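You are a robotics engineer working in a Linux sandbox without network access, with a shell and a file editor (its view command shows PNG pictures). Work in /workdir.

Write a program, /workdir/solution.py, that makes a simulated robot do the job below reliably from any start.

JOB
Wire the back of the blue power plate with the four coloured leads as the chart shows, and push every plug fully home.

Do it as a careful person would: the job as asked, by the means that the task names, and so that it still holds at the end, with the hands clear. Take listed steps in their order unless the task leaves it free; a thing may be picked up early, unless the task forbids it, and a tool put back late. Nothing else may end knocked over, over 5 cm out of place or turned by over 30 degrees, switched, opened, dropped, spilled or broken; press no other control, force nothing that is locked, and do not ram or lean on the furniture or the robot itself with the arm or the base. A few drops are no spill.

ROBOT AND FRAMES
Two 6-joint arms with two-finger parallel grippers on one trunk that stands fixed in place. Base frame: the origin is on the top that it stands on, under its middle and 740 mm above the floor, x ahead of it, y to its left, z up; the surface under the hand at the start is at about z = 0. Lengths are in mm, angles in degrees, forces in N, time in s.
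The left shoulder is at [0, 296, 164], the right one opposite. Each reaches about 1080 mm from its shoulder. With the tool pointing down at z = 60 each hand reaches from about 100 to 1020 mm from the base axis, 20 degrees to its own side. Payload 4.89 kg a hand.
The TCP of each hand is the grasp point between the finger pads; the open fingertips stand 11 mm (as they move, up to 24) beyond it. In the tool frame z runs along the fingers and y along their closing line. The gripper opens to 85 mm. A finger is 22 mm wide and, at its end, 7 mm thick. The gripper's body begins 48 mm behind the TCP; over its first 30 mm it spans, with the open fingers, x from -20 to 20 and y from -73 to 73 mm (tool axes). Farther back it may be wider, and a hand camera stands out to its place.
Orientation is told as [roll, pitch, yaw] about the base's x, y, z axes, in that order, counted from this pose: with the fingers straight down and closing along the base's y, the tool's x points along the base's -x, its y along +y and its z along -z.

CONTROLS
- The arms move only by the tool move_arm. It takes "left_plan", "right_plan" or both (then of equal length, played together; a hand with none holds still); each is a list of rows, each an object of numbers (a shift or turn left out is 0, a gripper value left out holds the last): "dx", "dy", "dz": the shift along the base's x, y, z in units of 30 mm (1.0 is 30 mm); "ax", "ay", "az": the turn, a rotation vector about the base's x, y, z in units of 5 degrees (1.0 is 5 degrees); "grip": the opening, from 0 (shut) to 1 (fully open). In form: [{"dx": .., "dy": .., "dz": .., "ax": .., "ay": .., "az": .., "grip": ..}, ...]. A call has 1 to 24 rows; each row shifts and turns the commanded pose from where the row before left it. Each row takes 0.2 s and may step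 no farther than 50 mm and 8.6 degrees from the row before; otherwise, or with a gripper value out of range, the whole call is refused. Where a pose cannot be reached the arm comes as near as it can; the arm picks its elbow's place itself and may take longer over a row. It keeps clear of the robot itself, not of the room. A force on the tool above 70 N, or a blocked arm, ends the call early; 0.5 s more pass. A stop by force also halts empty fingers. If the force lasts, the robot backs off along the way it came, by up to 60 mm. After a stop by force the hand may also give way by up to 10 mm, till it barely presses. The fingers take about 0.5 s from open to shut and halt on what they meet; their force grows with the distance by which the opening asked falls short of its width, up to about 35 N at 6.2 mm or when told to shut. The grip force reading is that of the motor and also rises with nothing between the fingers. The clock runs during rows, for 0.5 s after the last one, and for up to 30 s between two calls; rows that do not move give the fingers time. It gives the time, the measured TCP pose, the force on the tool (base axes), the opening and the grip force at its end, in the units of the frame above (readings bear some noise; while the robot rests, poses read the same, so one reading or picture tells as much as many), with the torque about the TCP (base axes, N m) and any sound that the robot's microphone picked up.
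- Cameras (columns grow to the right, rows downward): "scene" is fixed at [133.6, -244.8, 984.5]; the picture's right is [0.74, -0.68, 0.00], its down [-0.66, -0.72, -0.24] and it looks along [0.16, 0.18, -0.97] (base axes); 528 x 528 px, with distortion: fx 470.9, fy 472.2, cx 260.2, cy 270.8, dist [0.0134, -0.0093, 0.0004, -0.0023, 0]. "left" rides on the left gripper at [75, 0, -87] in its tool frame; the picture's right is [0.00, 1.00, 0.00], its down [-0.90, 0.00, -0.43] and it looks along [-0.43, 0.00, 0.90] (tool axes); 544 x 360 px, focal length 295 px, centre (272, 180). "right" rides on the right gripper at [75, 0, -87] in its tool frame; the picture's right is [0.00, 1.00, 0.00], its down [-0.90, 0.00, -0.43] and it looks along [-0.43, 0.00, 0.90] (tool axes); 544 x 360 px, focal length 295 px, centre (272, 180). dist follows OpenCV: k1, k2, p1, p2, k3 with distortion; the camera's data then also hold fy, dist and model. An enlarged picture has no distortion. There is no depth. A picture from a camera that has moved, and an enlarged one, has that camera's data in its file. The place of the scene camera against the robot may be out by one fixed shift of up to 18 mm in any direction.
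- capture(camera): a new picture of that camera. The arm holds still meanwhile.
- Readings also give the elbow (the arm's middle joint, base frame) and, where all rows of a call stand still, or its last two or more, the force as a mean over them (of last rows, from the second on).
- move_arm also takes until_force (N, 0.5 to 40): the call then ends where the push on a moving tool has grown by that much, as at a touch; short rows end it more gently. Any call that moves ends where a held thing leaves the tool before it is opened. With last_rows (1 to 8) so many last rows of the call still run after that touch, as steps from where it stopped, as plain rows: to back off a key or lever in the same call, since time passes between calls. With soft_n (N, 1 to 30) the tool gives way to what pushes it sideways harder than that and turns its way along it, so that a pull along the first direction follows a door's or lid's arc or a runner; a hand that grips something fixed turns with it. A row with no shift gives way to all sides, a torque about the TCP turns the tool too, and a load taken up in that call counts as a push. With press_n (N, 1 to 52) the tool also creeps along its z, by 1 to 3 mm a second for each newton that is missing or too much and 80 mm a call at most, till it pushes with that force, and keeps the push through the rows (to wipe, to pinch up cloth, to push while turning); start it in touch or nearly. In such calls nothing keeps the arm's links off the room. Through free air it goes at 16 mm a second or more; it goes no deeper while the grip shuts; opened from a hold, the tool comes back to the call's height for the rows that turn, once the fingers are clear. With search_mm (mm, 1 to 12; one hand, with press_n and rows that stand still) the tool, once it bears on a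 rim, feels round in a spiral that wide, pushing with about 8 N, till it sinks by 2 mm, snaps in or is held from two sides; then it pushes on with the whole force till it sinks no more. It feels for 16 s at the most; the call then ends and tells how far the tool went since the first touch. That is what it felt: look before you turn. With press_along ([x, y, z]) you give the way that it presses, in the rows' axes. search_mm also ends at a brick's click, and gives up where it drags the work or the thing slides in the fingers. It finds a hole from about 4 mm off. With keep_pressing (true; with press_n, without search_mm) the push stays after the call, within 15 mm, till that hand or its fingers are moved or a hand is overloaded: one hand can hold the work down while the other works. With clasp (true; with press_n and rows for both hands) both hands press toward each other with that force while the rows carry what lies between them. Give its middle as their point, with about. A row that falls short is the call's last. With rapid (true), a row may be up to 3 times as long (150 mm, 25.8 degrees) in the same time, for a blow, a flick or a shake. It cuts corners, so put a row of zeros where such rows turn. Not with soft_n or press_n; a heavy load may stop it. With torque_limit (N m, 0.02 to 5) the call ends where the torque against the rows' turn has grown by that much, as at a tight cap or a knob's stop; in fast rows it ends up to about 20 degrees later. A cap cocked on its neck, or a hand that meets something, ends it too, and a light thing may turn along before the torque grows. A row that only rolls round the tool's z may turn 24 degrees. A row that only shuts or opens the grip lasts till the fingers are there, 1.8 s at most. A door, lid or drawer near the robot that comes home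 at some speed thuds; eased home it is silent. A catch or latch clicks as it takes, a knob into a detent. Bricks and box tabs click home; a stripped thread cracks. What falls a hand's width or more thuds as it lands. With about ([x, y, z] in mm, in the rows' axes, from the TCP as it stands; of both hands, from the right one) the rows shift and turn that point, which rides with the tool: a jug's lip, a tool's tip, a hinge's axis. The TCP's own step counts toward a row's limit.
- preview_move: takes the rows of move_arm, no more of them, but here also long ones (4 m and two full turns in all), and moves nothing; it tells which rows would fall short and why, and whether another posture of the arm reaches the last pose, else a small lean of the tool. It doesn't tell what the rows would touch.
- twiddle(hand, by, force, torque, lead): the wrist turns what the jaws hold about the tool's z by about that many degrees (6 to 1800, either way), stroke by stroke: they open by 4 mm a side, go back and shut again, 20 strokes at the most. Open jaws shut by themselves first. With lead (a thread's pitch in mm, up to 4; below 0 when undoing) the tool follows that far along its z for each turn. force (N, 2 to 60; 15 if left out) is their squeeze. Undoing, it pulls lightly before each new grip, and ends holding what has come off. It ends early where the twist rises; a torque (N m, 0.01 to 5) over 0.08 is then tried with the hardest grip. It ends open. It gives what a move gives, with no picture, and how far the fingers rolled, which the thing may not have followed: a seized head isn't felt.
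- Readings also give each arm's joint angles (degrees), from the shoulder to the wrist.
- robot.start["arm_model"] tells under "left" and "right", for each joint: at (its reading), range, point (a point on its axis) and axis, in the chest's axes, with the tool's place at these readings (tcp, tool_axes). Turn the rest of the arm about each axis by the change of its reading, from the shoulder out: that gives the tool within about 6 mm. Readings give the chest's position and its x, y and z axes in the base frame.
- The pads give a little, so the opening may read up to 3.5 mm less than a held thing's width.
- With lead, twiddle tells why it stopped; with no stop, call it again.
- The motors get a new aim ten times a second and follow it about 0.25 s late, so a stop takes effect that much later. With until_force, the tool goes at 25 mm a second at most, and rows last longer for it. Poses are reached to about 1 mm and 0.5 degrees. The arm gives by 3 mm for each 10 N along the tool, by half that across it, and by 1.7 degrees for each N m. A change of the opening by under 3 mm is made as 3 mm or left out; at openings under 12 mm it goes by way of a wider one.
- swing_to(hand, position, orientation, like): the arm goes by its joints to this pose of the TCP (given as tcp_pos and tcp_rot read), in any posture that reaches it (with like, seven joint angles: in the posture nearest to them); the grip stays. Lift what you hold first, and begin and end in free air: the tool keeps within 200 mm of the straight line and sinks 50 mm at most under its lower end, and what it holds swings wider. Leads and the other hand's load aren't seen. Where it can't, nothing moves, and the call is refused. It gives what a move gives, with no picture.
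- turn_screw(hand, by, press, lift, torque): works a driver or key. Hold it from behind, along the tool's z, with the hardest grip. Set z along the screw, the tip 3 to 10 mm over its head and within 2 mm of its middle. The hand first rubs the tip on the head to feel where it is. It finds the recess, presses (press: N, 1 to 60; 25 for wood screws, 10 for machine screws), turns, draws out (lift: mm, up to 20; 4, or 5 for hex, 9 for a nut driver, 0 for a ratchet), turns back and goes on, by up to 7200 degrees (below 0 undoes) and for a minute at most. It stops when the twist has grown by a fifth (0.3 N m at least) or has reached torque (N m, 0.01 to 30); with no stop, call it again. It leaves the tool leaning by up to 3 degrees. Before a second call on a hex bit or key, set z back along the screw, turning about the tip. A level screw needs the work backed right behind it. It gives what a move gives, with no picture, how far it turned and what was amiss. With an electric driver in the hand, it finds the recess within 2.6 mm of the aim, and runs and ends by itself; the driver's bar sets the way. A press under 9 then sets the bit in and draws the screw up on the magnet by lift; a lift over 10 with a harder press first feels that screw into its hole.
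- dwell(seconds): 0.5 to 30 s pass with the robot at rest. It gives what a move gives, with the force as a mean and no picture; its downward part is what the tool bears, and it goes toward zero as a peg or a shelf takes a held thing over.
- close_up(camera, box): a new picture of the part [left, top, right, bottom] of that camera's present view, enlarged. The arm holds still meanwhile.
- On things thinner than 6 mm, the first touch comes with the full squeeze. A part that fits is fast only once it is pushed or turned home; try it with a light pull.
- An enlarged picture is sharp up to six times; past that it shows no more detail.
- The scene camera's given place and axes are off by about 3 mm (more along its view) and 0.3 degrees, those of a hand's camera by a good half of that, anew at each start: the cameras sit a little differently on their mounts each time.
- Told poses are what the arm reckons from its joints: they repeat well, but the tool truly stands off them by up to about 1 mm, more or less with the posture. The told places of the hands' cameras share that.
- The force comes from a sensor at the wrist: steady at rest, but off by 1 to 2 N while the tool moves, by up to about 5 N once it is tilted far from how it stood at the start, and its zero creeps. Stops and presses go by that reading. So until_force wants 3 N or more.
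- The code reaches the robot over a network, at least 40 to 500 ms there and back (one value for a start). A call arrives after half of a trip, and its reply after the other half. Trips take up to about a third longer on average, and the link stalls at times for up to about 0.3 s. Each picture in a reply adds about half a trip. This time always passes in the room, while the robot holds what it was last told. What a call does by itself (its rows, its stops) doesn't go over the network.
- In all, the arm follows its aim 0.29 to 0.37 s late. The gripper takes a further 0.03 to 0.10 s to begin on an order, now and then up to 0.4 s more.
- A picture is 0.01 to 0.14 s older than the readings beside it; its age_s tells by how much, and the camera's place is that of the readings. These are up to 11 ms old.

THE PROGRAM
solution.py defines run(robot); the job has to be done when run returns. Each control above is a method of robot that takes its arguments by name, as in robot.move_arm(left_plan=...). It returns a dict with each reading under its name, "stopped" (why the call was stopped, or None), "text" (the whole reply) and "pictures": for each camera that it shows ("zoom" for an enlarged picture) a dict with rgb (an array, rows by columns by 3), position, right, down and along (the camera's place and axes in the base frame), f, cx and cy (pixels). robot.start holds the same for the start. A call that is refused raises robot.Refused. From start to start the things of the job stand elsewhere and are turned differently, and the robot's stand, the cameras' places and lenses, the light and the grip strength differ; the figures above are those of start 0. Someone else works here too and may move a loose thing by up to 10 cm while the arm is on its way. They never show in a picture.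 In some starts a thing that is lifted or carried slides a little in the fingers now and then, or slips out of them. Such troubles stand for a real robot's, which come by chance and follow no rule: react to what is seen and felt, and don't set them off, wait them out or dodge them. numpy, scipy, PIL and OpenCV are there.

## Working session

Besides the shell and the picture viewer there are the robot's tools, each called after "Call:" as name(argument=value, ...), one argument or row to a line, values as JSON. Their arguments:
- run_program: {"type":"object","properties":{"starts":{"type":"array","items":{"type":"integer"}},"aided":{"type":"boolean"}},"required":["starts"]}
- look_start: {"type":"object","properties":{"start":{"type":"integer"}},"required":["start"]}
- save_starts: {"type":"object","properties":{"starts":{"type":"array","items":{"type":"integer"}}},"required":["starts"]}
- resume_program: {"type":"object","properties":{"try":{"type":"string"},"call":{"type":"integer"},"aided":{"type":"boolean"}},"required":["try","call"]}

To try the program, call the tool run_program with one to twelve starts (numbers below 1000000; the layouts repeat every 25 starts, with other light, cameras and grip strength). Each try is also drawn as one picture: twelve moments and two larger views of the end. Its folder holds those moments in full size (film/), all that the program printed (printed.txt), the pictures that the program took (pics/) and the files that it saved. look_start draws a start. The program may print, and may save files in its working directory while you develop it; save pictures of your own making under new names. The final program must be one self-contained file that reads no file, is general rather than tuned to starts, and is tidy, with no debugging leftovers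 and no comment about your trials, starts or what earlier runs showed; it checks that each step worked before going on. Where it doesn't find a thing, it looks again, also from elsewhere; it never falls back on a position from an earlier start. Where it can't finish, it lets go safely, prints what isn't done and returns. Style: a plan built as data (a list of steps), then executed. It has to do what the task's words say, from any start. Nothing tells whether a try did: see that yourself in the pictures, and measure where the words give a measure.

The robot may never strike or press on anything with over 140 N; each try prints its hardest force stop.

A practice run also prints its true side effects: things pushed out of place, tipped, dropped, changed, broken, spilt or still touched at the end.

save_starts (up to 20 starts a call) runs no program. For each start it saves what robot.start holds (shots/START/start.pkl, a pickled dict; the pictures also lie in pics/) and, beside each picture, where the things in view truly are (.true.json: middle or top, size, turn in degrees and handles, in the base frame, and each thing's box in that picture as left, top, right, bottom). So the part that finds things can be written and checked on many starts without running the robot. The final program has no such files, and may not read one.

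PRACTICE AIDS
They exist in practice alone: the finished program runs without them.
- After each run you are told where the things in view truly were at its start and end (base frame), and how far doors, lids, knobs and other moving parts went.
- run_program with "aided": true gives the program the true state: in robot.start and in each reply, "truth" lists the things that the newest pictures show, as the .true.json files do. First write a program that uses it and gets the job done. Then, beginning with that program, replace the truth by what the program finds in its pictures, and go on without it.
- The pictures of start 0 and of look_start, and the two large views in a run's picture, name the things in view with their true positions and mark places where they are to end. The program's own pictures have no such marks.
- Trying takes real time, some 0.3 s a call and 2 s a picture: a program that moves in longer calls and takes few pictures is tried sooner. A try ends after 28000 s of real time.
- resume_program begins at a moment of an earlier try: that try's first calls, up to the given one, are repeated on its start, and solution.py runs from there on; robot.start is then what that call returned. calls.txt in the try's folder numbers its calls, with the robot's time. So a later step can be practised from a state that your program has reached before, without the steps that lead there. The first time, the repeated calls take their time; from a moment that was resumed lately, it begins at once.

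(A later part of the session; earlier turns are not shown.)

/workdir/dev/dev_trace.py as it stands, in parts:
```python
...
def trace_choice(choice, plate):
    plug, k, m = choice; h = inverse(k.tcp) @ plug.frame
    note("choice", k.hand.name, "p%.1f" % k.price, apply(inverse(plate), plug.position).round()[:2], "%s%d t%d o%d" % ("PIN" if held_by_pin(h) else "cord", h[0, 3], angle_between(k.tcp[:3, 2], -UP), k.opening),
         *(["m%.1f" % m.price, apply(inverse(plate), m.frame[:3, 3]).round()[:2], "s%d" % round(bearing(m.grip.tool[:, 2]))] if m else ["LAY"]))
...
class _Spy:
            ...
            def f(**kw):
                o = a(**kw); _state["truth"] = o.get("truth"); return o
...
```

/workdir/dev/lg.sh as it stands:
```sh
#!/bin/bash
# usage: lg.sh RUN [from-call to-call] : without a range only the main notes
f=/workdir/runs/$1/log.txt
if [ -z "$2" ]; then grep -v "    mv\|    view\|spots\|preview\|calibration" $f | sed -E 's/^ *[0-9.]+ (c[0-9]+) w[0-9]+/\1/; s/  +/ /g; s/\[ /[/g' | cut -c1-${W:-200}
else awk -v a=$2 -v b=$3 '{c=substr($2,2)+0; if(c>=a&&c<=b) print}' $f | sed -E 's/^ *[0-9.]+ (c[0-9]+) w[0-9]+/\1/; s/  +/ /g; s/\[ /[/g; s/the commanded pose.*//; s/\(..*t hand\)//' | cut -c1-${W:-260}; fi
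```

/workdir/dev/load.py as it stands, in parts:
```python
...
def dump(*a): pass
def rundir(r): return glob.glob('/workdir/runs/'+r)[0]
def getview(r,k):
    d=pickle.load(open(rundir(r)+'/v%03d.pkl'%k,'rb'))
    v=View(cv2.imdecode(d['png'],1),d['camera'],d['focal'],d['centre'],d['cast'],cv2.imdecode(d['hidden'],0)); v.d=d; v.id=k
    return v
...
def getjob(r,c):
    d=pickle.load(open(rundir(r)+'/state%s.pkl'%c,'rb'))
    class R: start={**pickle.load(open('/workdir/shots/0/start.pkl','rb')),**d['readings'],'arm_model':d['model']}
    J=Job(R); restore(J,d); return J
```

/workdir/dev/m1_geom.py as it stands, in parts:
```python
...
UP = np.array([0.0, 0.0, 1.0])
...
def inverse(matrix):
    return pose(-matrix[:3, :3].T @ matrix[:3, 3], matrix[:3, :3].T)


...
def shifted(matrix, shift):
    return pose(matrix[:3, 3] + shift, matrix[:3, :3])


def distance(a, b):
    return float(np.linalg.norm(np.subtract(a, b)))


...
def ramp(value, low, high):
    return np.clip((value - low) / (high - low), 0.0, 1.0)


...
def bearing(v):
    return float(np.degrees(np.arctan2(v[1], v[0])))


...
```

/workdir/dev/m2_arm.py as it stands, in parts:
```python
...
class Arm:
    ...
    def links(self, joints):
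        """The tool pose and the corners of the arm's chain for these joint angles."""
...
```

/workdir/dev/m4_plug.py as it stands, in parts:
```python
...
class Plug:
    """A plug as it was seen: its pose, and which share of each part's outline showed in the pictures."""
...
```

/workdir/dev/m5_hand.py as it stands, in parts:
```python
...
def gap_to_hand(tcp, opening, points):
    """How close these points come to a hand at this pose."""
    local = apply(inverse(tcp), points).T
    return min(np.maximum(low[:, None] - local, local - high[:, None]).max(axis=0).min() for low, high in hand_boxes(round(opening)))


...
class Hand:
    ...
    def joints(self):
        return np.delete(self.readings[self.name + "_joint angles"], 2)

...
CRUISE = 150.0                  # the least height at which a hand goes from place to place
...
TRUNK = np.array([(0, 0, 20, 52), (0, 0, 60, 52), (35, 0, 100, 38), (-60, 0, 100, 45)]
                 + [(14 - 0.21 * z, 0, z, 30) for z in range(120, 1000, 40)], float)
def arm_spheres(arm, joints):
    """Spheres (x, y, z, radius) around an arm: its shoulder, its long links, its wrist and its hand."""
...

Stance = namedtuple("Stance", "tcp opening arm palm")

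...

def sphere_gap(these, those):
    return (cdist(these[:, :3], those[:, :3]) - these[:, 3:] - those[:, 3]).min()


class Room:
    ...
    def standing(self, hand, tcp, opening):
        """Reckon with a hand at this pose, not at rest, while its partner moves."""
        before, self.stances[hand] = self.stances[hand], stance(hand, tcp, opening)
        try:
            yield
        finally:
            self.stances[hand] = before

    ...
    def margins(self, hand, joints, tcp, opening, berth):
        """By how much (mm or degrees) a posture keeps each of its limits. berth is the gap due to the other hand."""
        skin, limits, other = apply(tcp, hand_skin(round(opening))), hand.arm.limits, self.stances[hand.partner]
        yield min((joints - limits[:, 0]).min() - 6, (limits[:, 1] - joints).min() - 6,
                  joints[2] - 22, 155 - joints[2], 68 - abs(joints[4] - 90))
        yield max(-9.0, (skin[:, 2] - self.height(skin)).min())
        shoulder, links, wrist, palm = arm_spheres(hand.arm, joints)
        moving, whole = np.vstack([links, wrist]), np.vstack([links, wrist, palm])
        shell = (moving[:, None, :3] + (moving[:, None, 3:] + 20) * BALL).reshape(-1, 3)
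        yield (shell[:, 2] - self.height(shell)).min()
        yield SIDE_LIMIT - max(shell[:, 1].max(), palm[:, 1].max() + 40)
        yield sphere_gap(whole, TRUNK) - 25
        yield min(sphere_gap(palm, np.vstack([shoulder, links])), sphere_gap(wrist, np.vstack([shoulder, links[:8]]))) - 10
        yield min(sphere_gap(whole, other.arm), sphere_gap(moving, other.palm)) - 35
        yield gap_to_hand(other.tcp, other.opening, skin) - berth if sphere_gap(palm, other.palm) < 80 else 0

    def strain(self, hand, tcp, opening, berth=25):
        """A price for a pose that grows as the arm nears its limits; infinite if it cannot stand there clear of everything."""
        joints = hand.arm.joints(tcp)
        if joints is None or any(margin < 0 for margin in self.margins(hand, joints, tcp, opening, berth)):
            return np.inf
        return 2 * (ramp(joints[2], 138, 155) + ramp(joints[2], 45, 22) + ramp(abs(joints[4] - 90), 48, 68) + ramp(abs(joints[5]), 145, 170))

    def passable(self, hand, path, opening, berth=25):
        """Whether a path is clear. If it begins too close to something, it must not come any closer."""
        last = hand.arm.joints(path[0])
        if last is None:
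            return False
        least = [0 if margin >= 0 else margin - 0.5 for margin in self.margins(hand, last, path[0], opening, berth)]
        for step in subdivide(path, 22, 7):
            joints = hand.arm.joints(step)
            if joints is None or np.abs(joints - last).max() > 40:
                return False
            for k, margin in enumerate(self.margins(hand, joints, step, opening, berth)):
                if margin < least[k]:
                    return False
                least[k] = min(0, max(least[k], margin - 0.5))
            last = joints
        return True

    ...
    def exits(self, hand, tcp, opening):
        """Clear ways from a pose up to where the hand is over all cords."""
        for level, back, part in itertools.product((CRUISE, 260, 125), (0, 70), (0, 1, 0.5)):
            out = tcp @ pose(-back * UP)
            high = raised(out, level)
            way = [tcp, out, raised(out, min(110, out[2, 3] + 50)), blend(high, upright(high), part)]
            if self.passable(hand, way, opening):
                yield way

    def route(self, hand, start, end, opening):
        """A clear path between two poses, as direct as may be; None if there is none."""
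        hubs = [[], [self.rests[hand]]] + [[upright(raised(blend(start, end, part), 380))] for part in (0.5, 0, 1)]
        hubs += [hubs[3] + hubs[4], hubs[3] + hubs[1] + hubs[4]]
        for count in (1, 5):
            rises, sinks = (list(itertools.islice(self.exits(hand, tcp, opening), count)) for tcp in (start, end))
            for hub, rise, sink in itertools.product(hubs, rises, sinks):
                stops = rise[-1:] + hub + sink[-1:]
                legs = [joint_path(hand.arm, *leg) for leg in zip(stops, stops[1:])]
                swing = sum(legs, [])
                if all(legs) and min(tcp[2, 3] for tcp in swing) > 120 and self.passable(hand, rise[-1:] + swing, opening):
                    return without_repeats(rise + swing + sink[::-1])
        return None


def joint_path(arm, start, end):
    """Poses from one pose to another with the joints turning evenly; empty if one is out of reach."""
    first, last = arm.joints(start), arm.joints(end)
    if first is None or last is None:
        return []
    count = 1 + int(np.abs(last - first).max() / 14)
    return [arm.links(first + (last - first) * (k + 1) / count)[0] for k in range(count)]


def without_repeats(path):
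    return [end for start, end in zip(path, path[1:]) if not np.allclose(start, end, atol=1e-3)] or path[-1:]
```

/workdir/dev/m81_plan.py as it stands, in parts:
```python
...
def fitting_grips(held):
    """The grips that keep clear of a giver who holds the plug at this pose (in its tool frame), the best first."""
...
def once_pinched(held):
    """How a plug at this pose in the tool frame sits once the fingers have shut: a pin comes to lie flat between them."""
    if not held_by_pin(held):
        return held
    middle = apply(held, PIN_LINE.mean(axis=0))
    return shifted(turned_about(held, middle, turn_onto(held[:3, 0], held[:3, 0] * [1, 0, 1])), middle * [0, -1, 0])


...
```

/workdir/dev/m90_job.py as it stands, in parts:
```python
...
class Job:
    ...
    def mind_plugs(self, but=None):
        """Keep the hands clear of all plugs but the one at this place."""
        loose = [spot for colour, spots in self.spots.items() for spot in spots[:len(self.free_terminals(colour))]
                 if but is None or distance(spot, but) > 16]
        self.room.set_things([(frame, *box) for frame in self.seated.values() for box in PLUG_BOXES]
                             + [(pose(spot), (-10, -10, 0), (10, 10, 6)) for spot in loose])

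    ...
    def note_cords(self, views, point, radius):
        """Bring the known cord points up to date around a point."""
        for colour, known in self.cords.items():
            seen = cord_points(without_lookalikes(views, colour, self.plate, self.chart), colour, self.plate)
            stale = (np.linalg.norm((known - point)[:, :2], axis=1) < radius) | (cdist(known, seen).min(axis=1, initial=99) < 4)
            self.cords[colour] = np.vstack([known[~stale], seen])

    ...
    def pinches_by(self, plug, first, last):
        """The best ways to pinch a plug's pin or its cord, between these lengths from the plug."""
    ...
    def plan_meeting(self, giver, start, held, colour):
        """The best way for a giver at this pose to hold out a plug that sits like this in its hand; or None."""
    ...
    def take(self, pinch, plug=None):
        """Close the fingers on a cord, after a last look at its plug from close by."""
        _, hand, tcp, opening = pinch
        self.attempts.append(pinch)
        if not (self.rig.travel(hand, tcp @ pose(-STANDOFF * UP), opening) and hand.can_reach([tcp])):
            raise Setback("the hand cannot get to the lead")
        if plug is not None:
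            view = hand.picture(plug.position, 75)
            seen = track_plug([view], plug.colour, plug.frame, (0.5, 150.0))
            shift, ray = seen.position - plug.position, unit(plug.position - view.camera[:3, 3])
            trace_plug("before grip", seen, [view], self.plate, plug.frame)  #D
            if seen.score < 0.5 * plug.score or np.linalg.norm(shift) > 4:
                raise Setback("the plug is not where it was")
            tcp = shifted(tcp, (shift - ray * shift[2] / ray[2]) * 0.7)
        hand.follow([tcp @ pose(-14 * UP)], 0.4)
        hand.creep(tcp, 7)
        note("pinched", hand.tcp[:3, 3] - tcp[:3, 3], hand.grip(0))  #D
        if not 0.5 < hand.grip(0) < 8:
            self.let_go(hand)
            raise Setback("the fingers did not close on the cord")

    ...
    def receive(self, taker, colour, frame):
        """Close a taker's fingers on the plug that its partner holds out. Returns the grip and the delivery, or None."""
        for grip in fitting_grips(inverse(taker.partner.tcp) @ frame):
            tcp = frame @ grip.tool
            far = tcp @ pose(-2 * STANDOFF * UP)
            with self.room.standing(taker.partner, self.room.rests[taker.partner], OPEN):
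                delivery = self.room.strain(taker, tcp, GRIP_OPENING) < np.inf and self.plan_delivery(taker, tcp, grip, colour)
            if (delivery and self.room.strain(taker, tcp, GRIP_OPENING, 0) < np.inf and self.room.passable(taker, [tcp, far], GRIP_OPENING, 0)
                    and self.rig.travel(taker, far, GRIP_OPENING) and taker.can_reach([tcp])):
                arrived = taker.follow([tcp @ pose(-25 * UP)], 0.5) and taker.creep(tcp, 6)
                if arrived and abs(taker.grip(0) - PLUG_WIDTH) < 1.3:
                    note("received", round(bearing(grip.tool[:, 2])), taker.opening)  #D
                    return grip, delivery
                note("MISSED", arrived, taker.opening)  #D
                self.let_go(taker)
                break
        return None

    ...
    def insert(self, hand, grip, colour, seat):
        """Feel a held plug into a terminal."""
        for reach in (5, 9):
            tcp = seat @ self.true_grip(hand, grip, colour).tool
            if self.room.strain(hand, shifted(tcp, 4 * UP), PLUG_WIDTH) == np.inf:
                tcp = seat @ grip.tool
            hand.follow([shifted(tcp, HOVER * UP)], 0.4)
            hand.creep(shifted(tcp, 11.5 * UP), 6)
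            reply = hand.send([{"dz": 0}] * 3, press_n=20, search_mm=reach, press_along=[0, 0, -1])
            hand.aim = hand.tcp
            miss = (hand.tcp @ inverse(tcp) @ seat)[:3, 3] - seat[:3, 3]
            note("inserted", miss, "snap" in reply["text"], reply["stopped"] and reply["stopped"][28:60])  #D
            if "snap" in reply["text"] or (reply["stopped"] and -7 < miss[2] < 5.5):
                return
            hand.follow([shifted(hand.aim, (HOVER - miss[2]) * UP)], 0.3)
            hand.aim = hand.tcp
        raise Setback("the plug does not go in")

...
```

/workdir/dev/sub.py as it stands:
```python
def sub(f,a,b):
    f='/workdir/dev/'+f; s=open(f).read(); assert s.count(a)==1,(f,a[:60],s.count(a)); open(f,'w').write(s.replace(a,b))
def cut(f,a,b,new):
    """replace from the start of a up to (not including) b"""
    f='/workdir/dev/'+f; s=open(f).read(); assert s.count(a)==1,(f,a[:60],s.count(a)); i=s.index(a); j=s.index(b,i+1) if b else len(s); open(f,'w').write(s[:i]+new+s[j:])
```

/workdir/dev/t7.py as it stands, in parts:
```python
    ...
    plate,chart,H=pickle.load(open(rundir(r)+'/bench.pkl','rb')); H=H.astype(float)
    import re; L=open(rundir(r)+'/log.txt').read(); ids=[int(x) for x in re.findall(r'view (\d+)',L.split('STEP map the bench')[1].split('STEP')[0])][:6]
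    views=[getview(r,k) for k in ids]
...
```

```bash
cd /workdir/dev; cat > lg.py <<'E'
import sys,re,glob
# brief log: lg.py RUN [from [to]]; RUN may be a glob; -q hides steps without trouble
quiet='-q' in sys.argv; args=[a for a in sys.argv[1:] if a!='-q']
a=int(args[1]) if len(args)>1 else 0; b=int(args[2]) if len(args)>2 else 1e9
num=lambda s:[float(x) for x in re.findall(r'-?\d+\.?\d*',s)]
for d in sorted(glob.glob('/workdir/runs/'+args[0])):
  out=[]
  for l in open(d+'/log.txt'):
    m=re.match(r' *[\d.]+ c(\d+) w\d+ (.*)',l)
    if not m: continue
    c,t=int(m[1]),re.sub(r'  +',' ',m[2]).replace('[ ','[')
    if not a<=c<=b: continue
    if t.startswith('STEP'):
        if c>30: out.append('\nc%d %s:'%(c,t[5:].replace('connect ','').replace(' plug','').upper()))
    elif t.startswith('examine'):
        if 'None' in t: out.append('ex%d:none'%num(t)[0]); continue
        n=num(t.split(']',1)[1]); out.append('ex%d:%.2f(%d,%d,%d)%s'%(num(t)[0],n[0],*n[5:8],'~' if max(abs(n[10]),abs(n[13]))>.3 else ''))
    elif t.startswith('choice'): out.append('{'+t[7:].replace('left','L').replace('right','R').replace('. ',' ').replace('.]',']').replace(' o22','')+'}')
    elif t.startswith(('before grip','in hand','by pin','held')):
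        k=num(t)[0]; n=[k]+num(t.split(']',1)[1]); big=n[1]<.55 or max(map(abs,n[6:9]))>2 or max(map(abs,n[9:12]))>8
        if big or t[0]=='h': out.append('%s%d:%.2f%s'%({'be':'bg','in':'ih','by':'bp','he':'held'}[t[:2]],n[0],n[1],str([round(x) for x in n[6:12]]).replace(' ','') if big else ''))
    elif t.startswith('inserted'): n=num(t); out.append('ins(%.0f,%.0f,%.0f)%s'%(*n[:3],'S' if 'True' in t else '?' if 'None' in t else ''))
    elif t.startswith('pressed'): out.append('pr%.1f'%float(t.split()[-1]))
    elif t.startswith('pinched'): n=num(t); out.append('o%.1f'%n[3]+('(dz%.0f)'%n[2] if abs(n[2])>1.2 else ''))
    elif t.startswith('received'): n=num(t); out.append('s%d'%n[0]+('o%.1f'%n[1] if abs(n[1]-11.8)>.6 else ''))
    elif t.startswith('deliver'): out.append(t[8:].replace(' ',''))
    elif t.startswith(' mv'):
        if ('stopped' in t and 'it sank' not in t and ("'until_force': 5" not in t)) or 'leant' in t or 'thud' in t or 'out of reach' in t:
            out.append('<c%d %s %s>'%(c,''.join(re.findall(r"until_force': \d+|search|press_n",t)[:1])[-7:],re.sub(r'\(\w+ hand\)|; the commanded.*|stopped in row|the force on the tool | by as much as was asked','',t.split(' o ')[1])[:110]))
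    elif not t.startswith((' view','spots','calibration','hand ','cpu')):
        s='!c%d %s'%(c,t[:130].replace('SETBACK ',''))
        if not (out and out[-1][:22]==s[:22]): out.append(s)
  lines=' '.join(out).split('\n')
  print(d.split('/')[-1],'\n'.join(l for l in lines if not quiet or '!' in l or '<' in l or '?' in l))
E
python3 lg.py '017_start[01]'; python3 lg.py '017_start[45]' -q
```

```text
017_start0 
c34 YELLOW 1: ex24:0.86(26,-158,6) ex27:0.87(211,-68,6) {R p5.8 [27 -159] PIN21 t15 o14 m3.8 [50 -55] s0} o14.0 !c74 the fingers did not close on the cord 
c74 YELLOW 1: ex40:0.85(29,-159,6) ex43:0.87(211,-68,6) {L p6.3 [30 -160] PIN-23 t2 m3.6 [50 -55] s0} <c110 rce': 7 22.4  3 : changed> o3.8(dz3) held47:0.82[0,0,-2,-7,16,2] s-15 switchOUT-30 ins(-0,-1,1)S pr-0.5 
c141 YELLOW 2: ex60:0.85(189,-45,11)~ {L p4.2 [189 -45] cord27 t13 LAY} o2.1 !c175 laid left [0. -170. 40.] 2.1 ex73:0.87(20,-145,7) {L p0.0 [21 -145] PIN21 t5 m4.0 [-0 -55] s0} <c207 rce': 7 22.4  3 : changed> o3.8 s0 socketL-75 ih78:0.54[1,0,1,0,0,0] ins(-1,0,-1)S pr-0.4 
c231 BLACK 1: ex88:0.88(74,108,5) ex91:0.32(316,60,48)~ ex94:0.28(134,16,41)~ {L p0.6 [75 108] PIN23 t18 LAY} o3.8 !c277 laid left [180. 115. 40.] 3.8 ex107:0.86(193,106,6) ex110:0.88(327,42,5) {L p0.0 [193 106] PIN21 t2 m2.6 [150 55] s0} o3.8 s0 socketN-45 ih115:0.53[-1,0,0,0,0,0] ins(-1,0,1)S pr-0.6 
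c340 BLACK 2: ex125:0.90(342,19,5) {R p0.5 [342 19] PIN23 t0 m5.2 [100 -110] s0} o3.8 s0 inletN-75 ih130:0.53[-1,0,0,0,0,0] ins(-1,-0,0)S pr0.7 
c395 RED 1: ex140:0.81(-260,36,6) ex143:0.83(-153,88,5) {L p0.0 [-153 88] PIN21 t1 m3.7 [-100 55] s0} o3.8 s0 inletL75 ins(1,-0,3) pr-0.2 
c454 RED 2: ex158:0.70(-152,19,9)~ {L p3.9 [-153 19] cord18 t0 m3.4 [-50 55] s-15} o2.1 !c489 NO ROUTE right [286.21 -931.12 424.38] [354.21 -25.26 246.36] held162:0.65[12,0,1,170,56,-2] s15 switchIN-45 ih165:0.49[0,0,0,0,0,0] ins(2,3,6) ins(2,2,2) pr-0.5 
c520 GREEN 1: ex176:0.77(30,-100,5) ex179:0.84(27,110,6) {L p0.0 [30 -100] PIN21 t0 m3.1 [-50 -55] s-15} o3.8 bp183:0.85[0,2,0,-1,0,-1] s-15 socketE75 !c568 NO ROUTE left [254.51 -79.2 183.42] [613.26 498.97 424.29] !c568 laid right [-53. -39. 167.] 11.9 !c570 the other hand is in the way 
c570 GREEN 1: ex193:0.83(27,112,6) ex196:0.83(-36,-55,37)~ {R p0.0 [28 113] PIN21 t0 m4.0 [-100 0] s0} o3.8 s0 socketE75 ih201:0.53[0,0,0,0,0,0] ins(-0,0,1)S pr0.3 
c633 GREEN 2: ex211:0.75(-22,-71,10)~ {R p1.5 [-22 -71] PIN23 t14 o14 m5.0 [-100 0] s0} o3.8 s0 inletE45 ih216:0.53[-1,0,0,0,0,0] ins(0,0,1)S pr0.6 
c688 DRAW THE HANDS CLEAR:
017_start1 
c35 YELLOW 1: ex24:0.86(329,-20,6) ex27:0.82(316,111,6) {L p1.0 [316 111] PIN-21 t3 m5.2 [150 55] s0} o4.0 held31:0.79 s0 switchOUT-30 ih34:0.50[0,0,0,0,0,0] ins(-0,-1,3) pr-0.1 
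c100 YELLOW 2: ex44:0.79(200,-64,9)~ {R p0.3 [200 -65] PIN21 t15 m3.5 [100 -55] s0} o4.0 s0 socketL-75 !c141 NO ROUTE right [216.37 -79.3 218.81] [286.16 -930.92 424.3 ] !c141 laid left [106. -41. 165.] 12.0 <c142  18.8 heard: thud> !c143 the other hand is in the way 
c143 YELLOW 2: ex58:0.67(133,-74,7)~ {L p3.8 [134 -74] cord20 t1 m3.6 [100 -55] s0} o1.6 held62:0.79[5,-1,-1,5,-6,6] s0 socketL-105 ih65:0.49[1,0,0,0,0,0] ins(-1,-1,5) pr-0.1 
c204 BLACK 1: ex75:0.76(284,-17,5) ex78:0.75(60,156,4) {L p0.5 [284 -18] PIN23 t3 m2.7 [150 0] s0} o4.0 s0 socketN-30 ih83:0.51[-1,0,-1,0,0,0] ins(-0,-0,2)S pr-0.3 
c264 BLACK 2: ex93:0.74(63,152,4) {L p2.1 [63 152] PIN21 t15 o14 m3.9 [0 0] s0} o4.0 bp97:0.84[-1,2,-1,1,1,-1] s0 inletN-90 ih98:0.52[-2,0,-1,0,0,0] ins(-1,-0,4) pr-0.4 
c318 RED 1: ex108:0.72(10,145,5) ex111:0.66(-248,157,5) {R p0.0 [-249 157] PIN21 t2 m4.5 [-100 55] s0} o4.0 s0 inletL105 <c366  85.2 right hand out of reach, approached as far as the arm can: row 4 (row 4: the arm would meet the other arm> <c367  85.2 right hand out of reach, approached as far as the arm can: row 1 (row 1: the arm would meet the other arm> <c368  85.2 right hand out of reach, approached as far as the arm can: row 1 (row 1: the arm would meet the other arm> <c369  85.2 right hand out of reach, approached as far as the arm can: row 1 (row 1: the arm would meet the other arm> !c369 laid left [-97. 71. 165.] 12.0 !c371 the other hand is in the way 
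c371 RED 1: ex125:0.65(-186,-12,22)~ ex128:0.73(3,163,5) {L p1.4 [3 163] PIN21 t15 o14 m3.5 [50 110] s0} o4.0 bp132:0.86[-1,3,-1,2,2,-1] s0 inletL75 ih133:0.50[1,0,1,0,0,0] ins(-1,-1,1)S pr-0.3 
c433 RED 2: ex143:0.66(-150,-7,9)~ {R p5.0 [-150 -7] cord24 t9 m8.2 [-100 55] s0} o1.2 held147:0.78[8,4,-6,26,-48,8] held150:0.72[-1,0,4,-2,5,1] s-15 switchIN135 ins(1,1,3)S pr-0.4 
c498 GREEN 1: ex163:0.73(-34,101,5) ex166:0.67(-171,104,6) {L p0.0 [-172 104] PIN21 t0 m4.3 [-100 55] s0} o4.0 s0 inletE135 ih171:0.47[1,0,0,0,0,0] ins(0,-0,5)S pr-0.6 
c558 GREEN 2: ex181:0.68(-46,102,5) {L p6.0 [-46 103] PIN21 t19 o14 m8.1 [0 110] s-15} o4.0 s-15 socketE30 ins(1,-1,3) pr0.2 
c611 DRAW THE HANDS CLEAR:
017_start4 c34 YELLOW 1: ex24:0.72(124,-105,6) ex27:0.76(155,-61,7) {L p6.6 [155 -62] cord31 t4 o14 m2.6 [100 -55] s15} o2.0 held31:0.75[-3,1,0,1,-1,0] s15 switchOUT-30 <c87  85.0 heard: thud> ins(-1,-1,0)S pr0.4 
c99 YELLOW 2: ex44:0.82(56,-69,15)~ {L p3.2 [57 -69] PIN21 t38 m4.0 [100 -55] s-15} o3.9 s-15o12.5 socketL-120 ins(-1,1,7) ins(-0,1,6) <c155 rce': 9 12.1  13 : changed> !c156 laid right [-60. -140. 68.] 12.1 !c158 the plug does not go in 
c289 BLACK 2: ex98:0.38(113,-59,20)~ ex101:0.45(91,-20,59)~ ex104:0.65(88,-17,58)~ !c325 no loose black plug is in sight 
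c325 BLACK 2: ex116:0.38(113,-59,20)~ ex119:0.20(-14,-19,44)~ ex122:0.23(34,-1,95)~ !c361 no loose black plug is in sight 
c361 RED 1: ex134:0.81(-79,118,6) ex137:0.67(-311,144,6) {R p3.6 [-80 119] PIN23 t2 m4.6 [-100 55] s0} o4.7(dz2) bp141:0.49[0,-1,0,1,1,-1] held141:0.77[-2,-5,-3,-4,-16,25] s-15 inletL75 !c415 NO ROUTE right [381.57 8.45 142.6 ] [286.14 -931.3 424.51] !c415 laid left [-97. 69. 170.] 12.1 !c417 the other hand is in the way 
c417 RED 1: !c417 NO ROUTE right [381.57 8.45 142.6 ] [286.14 -931.3 424.51] ex154:0.75(-256,130,6) ex157:0.82(-57,48,41)~ {R p4.9 [-57 48] PIN21 t40 m4.5 [50 55] s15} o0.0 !c458 the fingers did not close on the cord 
c458 RED 2: ex170:0.75(-260,131,6) ex173:0.50(-63,58,25)~ ex176:0.50(-61,58,28)~ {L p2.4 [-260 131] PIN21 t30 o14 LAY} o3.9 !c504 laid left [-60. -140. 40.] 3.9 ex189:0.68(-121,27,48)~ ex192:0.72(-27,-152,11)~ {L p1.5 [-27 -152] PIN21 t32 m4.3 [-100 -55] s-15} o3.9 s-15 switchIN105 ins(1,1,2)S pr0.6 ex207:0.77(-126,39,33) {R p14.6 [-127 40] PIN22 t41 o14 m3.8 [-150 55] s-30} o3.9 s-15 inletL15 <c610  85.0 right hand out of reach, approached as far as the arm can: row 3 (row 3: the arm would meet the other arm> <c611  85.0 right hand out of reach, approached as far as the arm can: row 1 (row 1: the arm would meet the other arm> <c612  85.0 right hand out of reach, approached as far as the arm can: row 1 (row 1: the arm would meet the other arm> <c613  85.0 right hand out of reach, approached as far as the arm can: row 1 (row 1: the arm would meet the other arm> !c613 laid left [-149. 69. 168.] 12.1 <c614  18.7 heard: thud> !c615 the other hand is in the way 
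c615 RED 2: ex221:0.75(-169,72,8)~ {R p4.6 [-170 73] PIN-21 t23 m5.4 [-100 110] s-30} o14.4 !c650 the fingers did not close on the cord 
c650 GREEN 1: ex234:0.70(-169,-118,6) ex237:0.71(-130,-189,6) {L p0.0 [-130 -190] PIN21 t0 m3.2 [-100 -55] s0} o3.9 !c691 NO ROUTE right [286.14 -931.3 424.51] [240.9 13.67 234.67] s15 socketE90 ih242:0.68[-1,0,-1,0,26,0] ins(-5,-2,9)? ins(-0,-1,1)S pr0.3 
017_start5 <c31  85.3 right hand out of reach, approached as far as the arm can: row 1 (row 1: the arm would meet the other arm> 
c35 YELLOW 1: ex24:0.81(142,-81,6) ex27:0.48(177,-94,6) ex30:0.46(182,-97,0) {L p1.0 [142 -82] PIN23 t15 LAY} o4.1 !c81 laid left [60. -140. 40.] 4.1 ex43:0.82(129,-112,6) ex46:0.78(53,-113,6) {L p0.3 [53 -113] PIN21 t3 m3.2 [0 0] s0} o4.1 s0o12.5 switchOUT-30 !c131 NO ROUTE left [243.65 -91.52 218.59] [613.3 498.98 424.5 ] !c131 laid right [2. 15. 165.] 12.5 !c133 the other hand is in the way 
c133 YELLOW 1: ex60:0.82(64,-73,6) ex63:0.84(24,2,37) {L p3.6 [65 -73] PIN21 t4 m2.8 [0 0] s0} o4.1 s0o12.5 switchOUT-30 !c182 NO ROUTE left [243.46 -84.47 218.59] [613.3 498.98 424.5 ] !c182 laid right [3. 15. 165.] 12.5 !c184 the other hand is in the way 
c184 YELLOW 2: ex77:0.85(20,4,35) ex80:0.79(22,-34,39)~ {L p5.2 [23 -34] cord10 t0 m4.9 [50 -55] s30} o2.4 held84:0.76[16,23,-26,67,-21,27] s0 socketL-75 ih87:0.69[-1,0,0,0,33,0] ins(-0,-0,0)S pr-0.0 ex97:0.86(16,2,37) {L p10.5 [16 3] cord25 t20 LAY} o2.4 !c282 laid left [-20. -140. 40.] 2.4 ex110:0.83(-77,-90,6) {L p0.1 [-77 -91] PIN21 t4 m4.1 [-50 -55] s0} o4.1 bp114:0.85[-1,2,0,-2,2,0] bp115:0.85[0,2,0,-2,1,0] bp116:0.84[0,2,0,-2,1,0] !c322 laid left [20. 130. 40.] 4.1 !c324 the plug cannot be handed over 
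c382 BLACK 1: ex143:0.79(176,-187,6) ex146:0.82(-69,-224,6) {R p3.5 [176 -187] PIN21 t27 LAY} o4.1 !c420 laid right [80. -155. 40.] 4.1 ex159:0.81(80,-110,6) ex162:0.82(-64,-228,6) {L p0.0 [80 -111] PIN21 t4 m3.3 [50 0] s0} o4.1 s0 socketN-45 !c471 NO ROUTE left [249.56 -133.76 219.33] [613.3 498.98 424.5 ] !c471 laid right [53. 14. 164.] 12.0 !c473 the other hand is in the way 
c473 BLACK 1: ex176:0.78(-45,-161,5) ex179:0.40(104,13,50)~ ex182:0.33(37,-6,44)~ {L p3.6 [-46 -162] PIN-20 t8 m6.4 [-100 -55] s30} o4.1 held186:0.79[-3,2,0,3,-4,4] s-15o12.5 inletN-15 !c531 NO ROUTE left [224.76 -22.75 190.82] [613.3 498.98 424.5 ] !c531 laid right [-88. -37. 165.] 12.5 <c532  19.2 heard: thud> !c533 the other hand is in the way 
c533 BLACK 2: <c534  85.3 left hand out of reach, approached as far as the arm can: row 1 (row 1: the arm would meet the other arm;> <c535  85.3 left hand out of reach, approached as far as the arm can: row 1 (row 1: the arm would meet the other arm;> <c536  85.3 left hand out of reach, approached as far as the arm can: row 1 (row 1: the arm would meet the other arm;> <c537  85.3 left hand out of reach, approached as far as the arm can: row 1 (row 1: the arm would meet the other arm;> <c538  85.3 left hand out of reach, approached as far as the arm can: row 1 (row 1: the arm would meet the other arm;> <c539  85.3 left hand out of reach, approached as far as the arm can: row 1 (row 1: the arm would meet the other arm;> ex198:0.32(-123,-77,32)~ ex201:0.58(96,25,58) ex204:0.27(122,30,49)~ ex207:0.59(97,25,52)~ {R p0.3 [97 25] PIN21 t1 m2.6 [100 0] s0} o0.0 !c592 the fingers did not close on the cord 
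c592 BLACK 2: ex220:0.73(100,20,59)~ ex223:0.31(-130,-75,39)~ ex226:0.48(127,30,20)~ {R p1.7 [100 21] PIN19 t4 LAY} <c633 rce': 7 22.0  3 : changed> o4.1(dz3) !c636 laid right [180. 115. 40.] 4.1 ex239:0.80(191,129,7)~ ex242:0.26(123,-4,35)~ ex245:0.38(8,3,48)~ {L p2.1 [191 130] PIN-21 t15 m3.2 [150 55] s0} o4.1 held249:0.80 s0 socketN-45 ih252:0.68[-1,0,0,-1,45,0] ins(-1,-1,0)S pr0.1 ex262:0.35(9,-60,19)~ ex265:0.38(105,-11,80)~ ex268:0.39(21,-54,36)~ !c748 no loose black plug is in sight 
c748 RED 1: ex280:0.70(-293,-37,5) ex283:0.72(-259,-41,6) {L p6.1 [-260 -41] cord26 t5 m4.3 [-150 0] s-15} o2.4 held287:0.76[25,19,-14,69,-97,-10] held290:0.75[13,5,17,-46,63,8] !c803 NO ROUTE right [286.23 -931.05 424.44] [255.8 0.83 246.73] !c804 laid left [-60. -140. 40.] 2.4 !c806 the plug that is held out cannot be viewed 
c806 RED 1: ex303:0.83(-94,-93,5) ex306:0.84(-89,-137,7) {L p3.0 [-89 -138] PIN21 t15 m2.9 [-50 0] s0} o4.1 s0o12.7 switchIN105 !c853 NO ROUTE left [237.62 -58.31 220.15] [613.3 498.98 424.5 ] !c853 laid right [-51. 14. 166.] 12.5 !c855 the other hand is in the way 
c855 RED 2: ex320:0.66(-76,-97,11)~ ex323:0.77(-55,-31,39)~ {L p2.7 [-76 -98] cord25 t0 m3.4 [-100 0] s30} o1.5 !c895 NO ROUTE right [286.23 -931.05 424.44] [255.8 0.83 246.73] held327:0.79[-5,3,8,-32,-35,2] !c900 NO ROUTE right [255.64 27.16 246.56] [286.23 -931.05 424.44] !c900 laid left [-79. 35. 160.] 1.5 !c902 the other hand is in the way 
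c902 RED 2: !c902 NO ROUTE right [255.64 27.16 246.56] [286.23 -931.05 424.44] ex339:0.71(-62,-15,39)~ ex342:0.88(-111,-14,55) {L p0.0 [-111 -14] PIN21 t3 m2.1 [-100 0] s0} o4.1 s0 inletL75 !c951 NO ROUTE left [235.69 -20.12 218.66] [613.3 498.98 424.5 ] !c951 laid right [-102. 14. 164.] 12.0 !c953 the other hand is in the way 
c953 GREEN 1: ex356:0.75(-269,54,6) ex359:0.80(-271,-80,6) {L p2.5 [-271 -80] PIN23 t1 m4.4 [-100 0] s0} o4.1 bp363:0.87[1,3,0,-2,0,-1] !c993 NO ROUTE right [286.23 -931.05 424.44] [245.22 29.23 235.25] s15o12.5 socketE90 ih364:0.66[-1,0,-1,0,17,-1] ins(-8,-2,7) ins(-2,-0,6) <c1016 rce': 9 12.0  17 : changed> !c1017 laid right [-0. -185. 68.] 12.0 !c1019 the plug does not go in 
c1019 GREEN 1: ex375:0.84(-85,76,9)~ ex378:0.84(-18,-172,6) {L p0.0 [-18 -173] PIN21 t1 m3.9 [50 -55] s0} o4.1 bp382:0.86[0,2,0,-1,-1,-2] !c1059 NO ROUTE right [286.23 -931.05 424.44] [214.71 -114.26 235.15] s15o12.5 socketE90 ins(-0,-2,5) pr0.1 
```

```bash
cd /workdir/dev; cat >> load.py <<'E'
import re
def job_at(r,c):
    """job with the hands where they stood after call c"""
    ks=[int(re.findall(r'state(\d+)',f)[0]) for f in glob.glob(rundir(r)+'/state*.pkl')]; J=getjob(r,max(k for k in ks if k<=c))
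    for l in open(rundir(r)+'/log.txt'):
        m=re.match(r' *[\d.]+ c(\d+) w\d+ +mv (\w) \d+ (?:\{.*?\})? (\[.*?\]) (\[.*?\]) F.* o ([\d.]+)',l)
        if m and int(m[1])<=c:
            h=J.hands[m[2]=='r']; h.readings[h.name+'_tcp_pos']=eval(m[3]); h.readings[h.name+'_tcp_rot']=eval(m[4]); h.readings[h.name+'_opening']=float(m[5]); h.aim=h.tcp
            j=h.arm.joints(h.aim)
            if j is not None: h.readings[h.name+'_joint angles']=np.insert(j,2,0)
    J.mind_plugs(); return J
E
cat > q.py <<'E'
from load import *
for r,c,k in (('017_start1',367,1),('017_start4',611,1),('017_start5',31,1),('017_start5',535,0),('017_start0',568,0),('017_start1',141,1),('017_start4',415,1),('017_start5',131,0),('017_start5',900,1)):
    J=job_at(r,c); h=J.hands[k]; o=h.partner
    A=np.vstack(arm_spheres(h.arm,h.joints)); B=np.vstack(arm_spheres(o.arm,o.joints)); D=cdist(A[:,:3],B[:,:3])-A[:,3:]-B[:,3]; i,j=np.unravel_index(D.argmin(),D.shape)
    with J.room.standing(o,o.aim,o.opening):
        print(r[4:],c,h.name[0],h.joints.round(),o.joints.round(),'gap',i,j,round(D.min()),np.array(list(J.room.margins(h,h.joints,h.aim,85,25))).round(),len(list(J.room.exits(h,h.aim,85))))
print([len(x) for x in arm_spheres(h.arm,h.joints)])
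E
python3 q.py; grep -h "would meet" ../runs/017_start5/log.txt | head -2 | cut -c100-500; W=420 ./lg.sh 017_start4 146 152 | grep -v view | cut -c1-420
```

```text
start1 367 r [ 70.   8. 104. 122. 132. -97.] [ 19.  22.  91.  69.  79. -78.] gap 38 12 42 [ 26. 256. 185. 487.  49. 127.   7.   0.] 6
start4 611 r [  69.    9.  105.  122.  136. -120.] [ 20.  24.  87.  75.  74. 137.] gap 38 12 38 [ 22. 237. 185. 487.  57. 128.   3.   0.] 6
start5 31 r [  70.    8.   71.   89.  114. -112.] [-22.   8.  70.  78.  90. -22.] gap 44 12 59 [ 44. 355. 101. 456. 109. 140.  24.   0.] 18
start5 535 l [ 66.   6. 102.  97. 117.  80.] [22. 19. 88. 62. 61. 87.] gap 38 12 51 [ 41. 205. 101. 212.  85. 136.  16.   0.] 9
start0 568 l [ 73.  15. 110. 127. 135. -78.] [ 31.  21.  92.  69.  79. 101.] gap 42 42 26 [ 23. 159.  98. 241.  16. 101.   5.   7.] 3
start1 141 r [ 71. -10. 131. 125. 135. -96.] [ 42.  36.  69.  64.  71. 161.] gap 42 42 69 [ 23. 202. 185. 639.  16. 122.  94.  28.] 7
start4 415 r [  58.   33.  130.  220.  138. -143.] [ 25.  27.  81.  75.  72. -61.] gap 42 42 15 [ 20.  84.  70. 591.   8.  70.  94.   5.] 2
start5 131 l [  74.   11.  112.  135.  134. -108.] [ 23.  19.  96.  71.  76. 100.] gap 42 44 63 [ 24. 202. 100. 232.   5. 135.  34.  33.] 7
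start5 900 r [  70.    0.  122.  142.  133. -150.] [33. 26. 85. 73. 78.  6.] gap 42 46 69 [ 19. 211. 187. 560.  28. 129.  78.   6.] 11
[7, 20, 15, 5]
, 0.09] o 85.3 right hand out of reach, approached as far as the arm can: row 1 (row 1: the arm would meet the other arm; short by 56.0 mm and 0.0 degrees)
0.02, -0.09] o 85.3 left hand out of reach, approached as far as the arm can: row 1 (row 1: the arm would meet the other arm; short by 12.0 mm and 3.0 degrees)
c146 mv r 2 [373.3, -146.1, 107.6] [0.1, 14.9, 155.1] F [0.4, -0.6, 0.9] [0.1, 0.1, 0.04] o 12.1
c147 mv r 3 {'until_force': 6} [372.9, -146.2, 92.8] [0.1, 15.3, 155.6] F [-0.8, -1.0, 1.0] [0.06, 0.14, 0.03] o 12.1
c148 mv r 3 {'press_n': 20, 'search_mm': 5, 'press_along': [0, 0, -1]} [371.4, -145.1, 88.0] [-0.2, 17.2, 156.3] F [1.6, -0.3, 1.4] [0.05, 0.12, 0.03] o 12.1 the right tool went since the first touch: [-1.4, 1.0, -2.9] stopped in row 3 : it sank and bears again, or is held from two sides; 
c148 inserted [-1.19 0.89 6.8 ] False ): it sank and bears again, or i
c149 mv r 3 [371.6, -145.4, 107.4] [-0.2, 17.2, 156.3] F [0.5, -0.1, 0.3] [0.01, 0.1, 0.0] o 12.1
c150 in hand [50] yellow 0.64 [0.69 0.67 0.25 0.95] d [-0.11 -0.03 0.12] [0. -0.05 -0. ]
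c151 mv r 2 [372.9, -145.8, 107.1] [-0.4, 15.3, 155.1] F [0.2, -0.5, 0.8] [0.09, 0.06, 0.04] o 12.1
c152 mv r 3 {'until_force': 6} [373.9, -146.6, 93.0] [0.2, 15.0, 155.3] F [0.0, -0.5, 0.7] [0.08, 0.05, 0.04] o 12.1
```

```bash
cd /workdir/dev; cat > e.py <<'E'
from sub import *
cut('m5_hand.py','''        yield sphere_gap(whole, TRUNK) - 25''','    def passable','''        yield min(sphere_gap(palm, np.vstack([shoulder, links])), sphere_gap(wrist, np.vstack([shoulder, links[:8]]))) - 10
        yield min(sphere_gap(palm, other.wrist), sphere_gap(wrist, np.vstack([other.wrist, other.palm]))) - 40
        yield gap_to_hand(other.tcp, other.opening, skin) - berth if sphere_gap(palm, other.palm) < 80 else 0
        yield min(sphere_gap(whole, TRUNK) - 25, sphere_gap(whole, np.vstack([other.shoulder, other.links])) - 60,
                  sphere_gap(links, np.vstack([other.wrist, other.palm])) - 60)

    def strain(self, hand, tcp, opening, berth=25):
        """A price for a pose that grows as the arm nears its limits; infinite if it cannot stand there clear of everything."""
        joints = hand.arm.joints(tcp)
        for margin in [-1] if joints is None else self.margins(hand, joints, tcp, opening, berth):
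            if margin < 0:
                return np.inf
        return 2 * (ramp(joints[2], 138, 155) + ramp(joints[2], 45, 22) + ramp(abs(joints[4] - 90), 48, 68)
                    + ramp(abs(joints[5]), 145, 170) + ramp(abs(joints[3] - 90), 70, 130) + ramp(margin, 70, 0))

''')
cut('m5_hand.py','Stance = namedtuple','def sphere_gap','''Stance = namedtuple("Stance", "tcp opening shoulder links wrist palm")


def stance(hand, tcp, opening):
    return Stance(tcp, opening, *arm_spheres(hand.arm, hand.arm.joints(tcp)))


''')
cut('m5_hand.py','    def route(self','def joint_path','''    def swing(self, hand, start, end, opening):
        """The poses on a clear way over all cords with the joints turning evenly; empty if there is none."""
        path = joint_path(hand.arm, start, end)
        return path if path and min(tcp[2, 3] for tcp in path) > 120 and self.passable(hand, [start] + path, opening) else []

    def route(self, hand, start, end, opening):
        """A clear path between two poses, or None. If no direct one works, ways are grown from both ends till two meet."""
        exits = [self.exits(hand, tcp, opening) for tcp in (start, end)]
        trees, dice = ([], []), np.random.default_rng(0)
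        for side in (0, 1) * 200:
            way = next(exits[side], None)
            if way is None and trees[side]:
                way = trees[side][dice.integers(len(trees[side]))]
                tcp = hand.arm.links(hand.arm.joints(way[-1]) + dice.normal(0, (18, 10, 10, 20, 20, 30)))[0]
                leg = self.swing(hand, way[-1], shifted(tcp, 90 * UP), opening)
                way = way + leg if leg else None
            if way is not None:
                trees[side].append(way)
                for other in sorted(trees[1 - side], key=lambda other: distance(*map(hand.arm.joints, (way[-1], other[-1]))))[:2]:
                    leg = self.swing(hand, way[-1], other[-1], opening)
                    if leg:
                        return without_repeats((way + leg + other[::-1])[::-1 if side else 1])
        return None


''')
sub('m5_hand.py','for level, back, part in itertools.product((CRUISE, 260, 125), (0, 70), (0, 1, 0.5)):','for back, part, level in itertools.product((0, 70), (0, 1, 0.5), (CRUISE, 260, 380, 125)):')
E
python3 e.py; cat > q.py <<'E'
from load import *
for r,c,k in (('017_start1',365,1),('017_start4',609,1),('017_start0',568,0),('017_start1',141,1),('017_start4',415,1),('017_start5',131,0),('017_start5',900,1),('017_start5',531,0)):
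    J=job_at(r,c); h=J.hands[k]; o=h.partner
    with J.room.standing(o,o.aim,o.opening):
        t=time.time(); p=J.room.route(h,h.aim,J.room.rests[h],85); print(r,c,p and len(p),round(time.time()-t,1),round(J.room.strain(h,h.aim,19,0),1))
E
python3 q.py; cat > q.py <<'E'
from load import *
for r,c,k in (('017_start0',231,88),('017_start0',141,60),('017_start5',35,24),('017_start5',382,143),('017_start4',458,170)):
    J=getjob(r,c); P=pickle.load(open(rundir(r)+'/plugs.pkl','rb'))
    title,ids,colour,frame,sh=[p for p in P if k in p[1]][0]; p=Plug(colour,frame,sh); J.note_cords([getview(r,i) for i in ids],frame[:3,3],80); J.spots[colour]=[p.position]
    for k in J.pinches_by(p,3,65):
        held=once_pinched(inverse(k.tcp)@p.frame); G=fitting_grips(held); t=time.time(); m=J.plan_meeting(k.hand,k.tcp,held,colour)
        print([(round(bearing(g.tool[:,2])),round(float(g.price),1)) for g in G[:4]],round(time.time()-t,1),end=' '); trace_choice((p,k,m),J.plate)
E
python3 q.py
```

```text
017_start1 365 13 2.3 inf
017_start4 609 20 2.1 inf
017_start0 568 13 2.0 inf
017_start1 141 12 1.1 1.5
017_start4 415 18 1.3 3.8
017_start5 131 15 1.1 1.9
017_start5 900 14 1.2 1.6
017_start5 531 13 3.3 inf
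[] 0.4 choice left p1.6 [ 75. 108.] PIN-21 t18 o22 LAY
[] 0.4 choice left p0.6 [ 75. 108.] PIN21 t18 o22 LAY
[] 0.4 choice right p1.6 [ 75. 108.] PIN-21 t18 o22 LAY
[] 0.4 choice right p0.6 [ 75. 108.] PIN21 t18 o22 LAY
[] 0.4 choice left p7.2 [189. -45.] cord-27 t25 o22 LAY
[] 0.4 choice left p6.3 [189. -45.] cord33 t25 o22 LAY
[] 0.4 choice right p5.6 [189. -45.] cord-22 t16 o22 LAY
[] 0.4 choice right p4.6 [189. -45.] cord22 t16 o22 LAY
[(-15, 1.8), (-15, 1.8), (-30, 2.1), (-30, 2.1)] 1.2 choice left p4.9 [142. -82.] PIN-21 t21 o14 m6.0 [50.  0.] s-15
[] 0.4 choice left p2.6 [142. -82.] PIN23 t15 o22 LAY
[] 0.4 choice right p2.5 [142. -82.] PIN-23 t15 o22 LAY
[] 0.4 choice right p3.2 [142. -82.] PIN23 t15 o22 LAY
[] 0.4 choice right p3.8 [ 176. -187.] PIN-21 t27 o22 LAY
[] 0.4 choice right p3.5 [ 176. -187.] PIN21 t27 o22 LAY
[] 0.4 choice left p3.4 [-260.  131.] PIN-21 t30 o14 LAY
[] 0.4 choice left p2.4 [-260.  131.] PIN21 t30 o14 LAY
[] 0.4 choice right p4.2 [-260.  131.] cord-20 t0 o22 LAY
[] 0.4 choice right p2.7 [-260.  131.] PIN21 t30 o14 LAY
```

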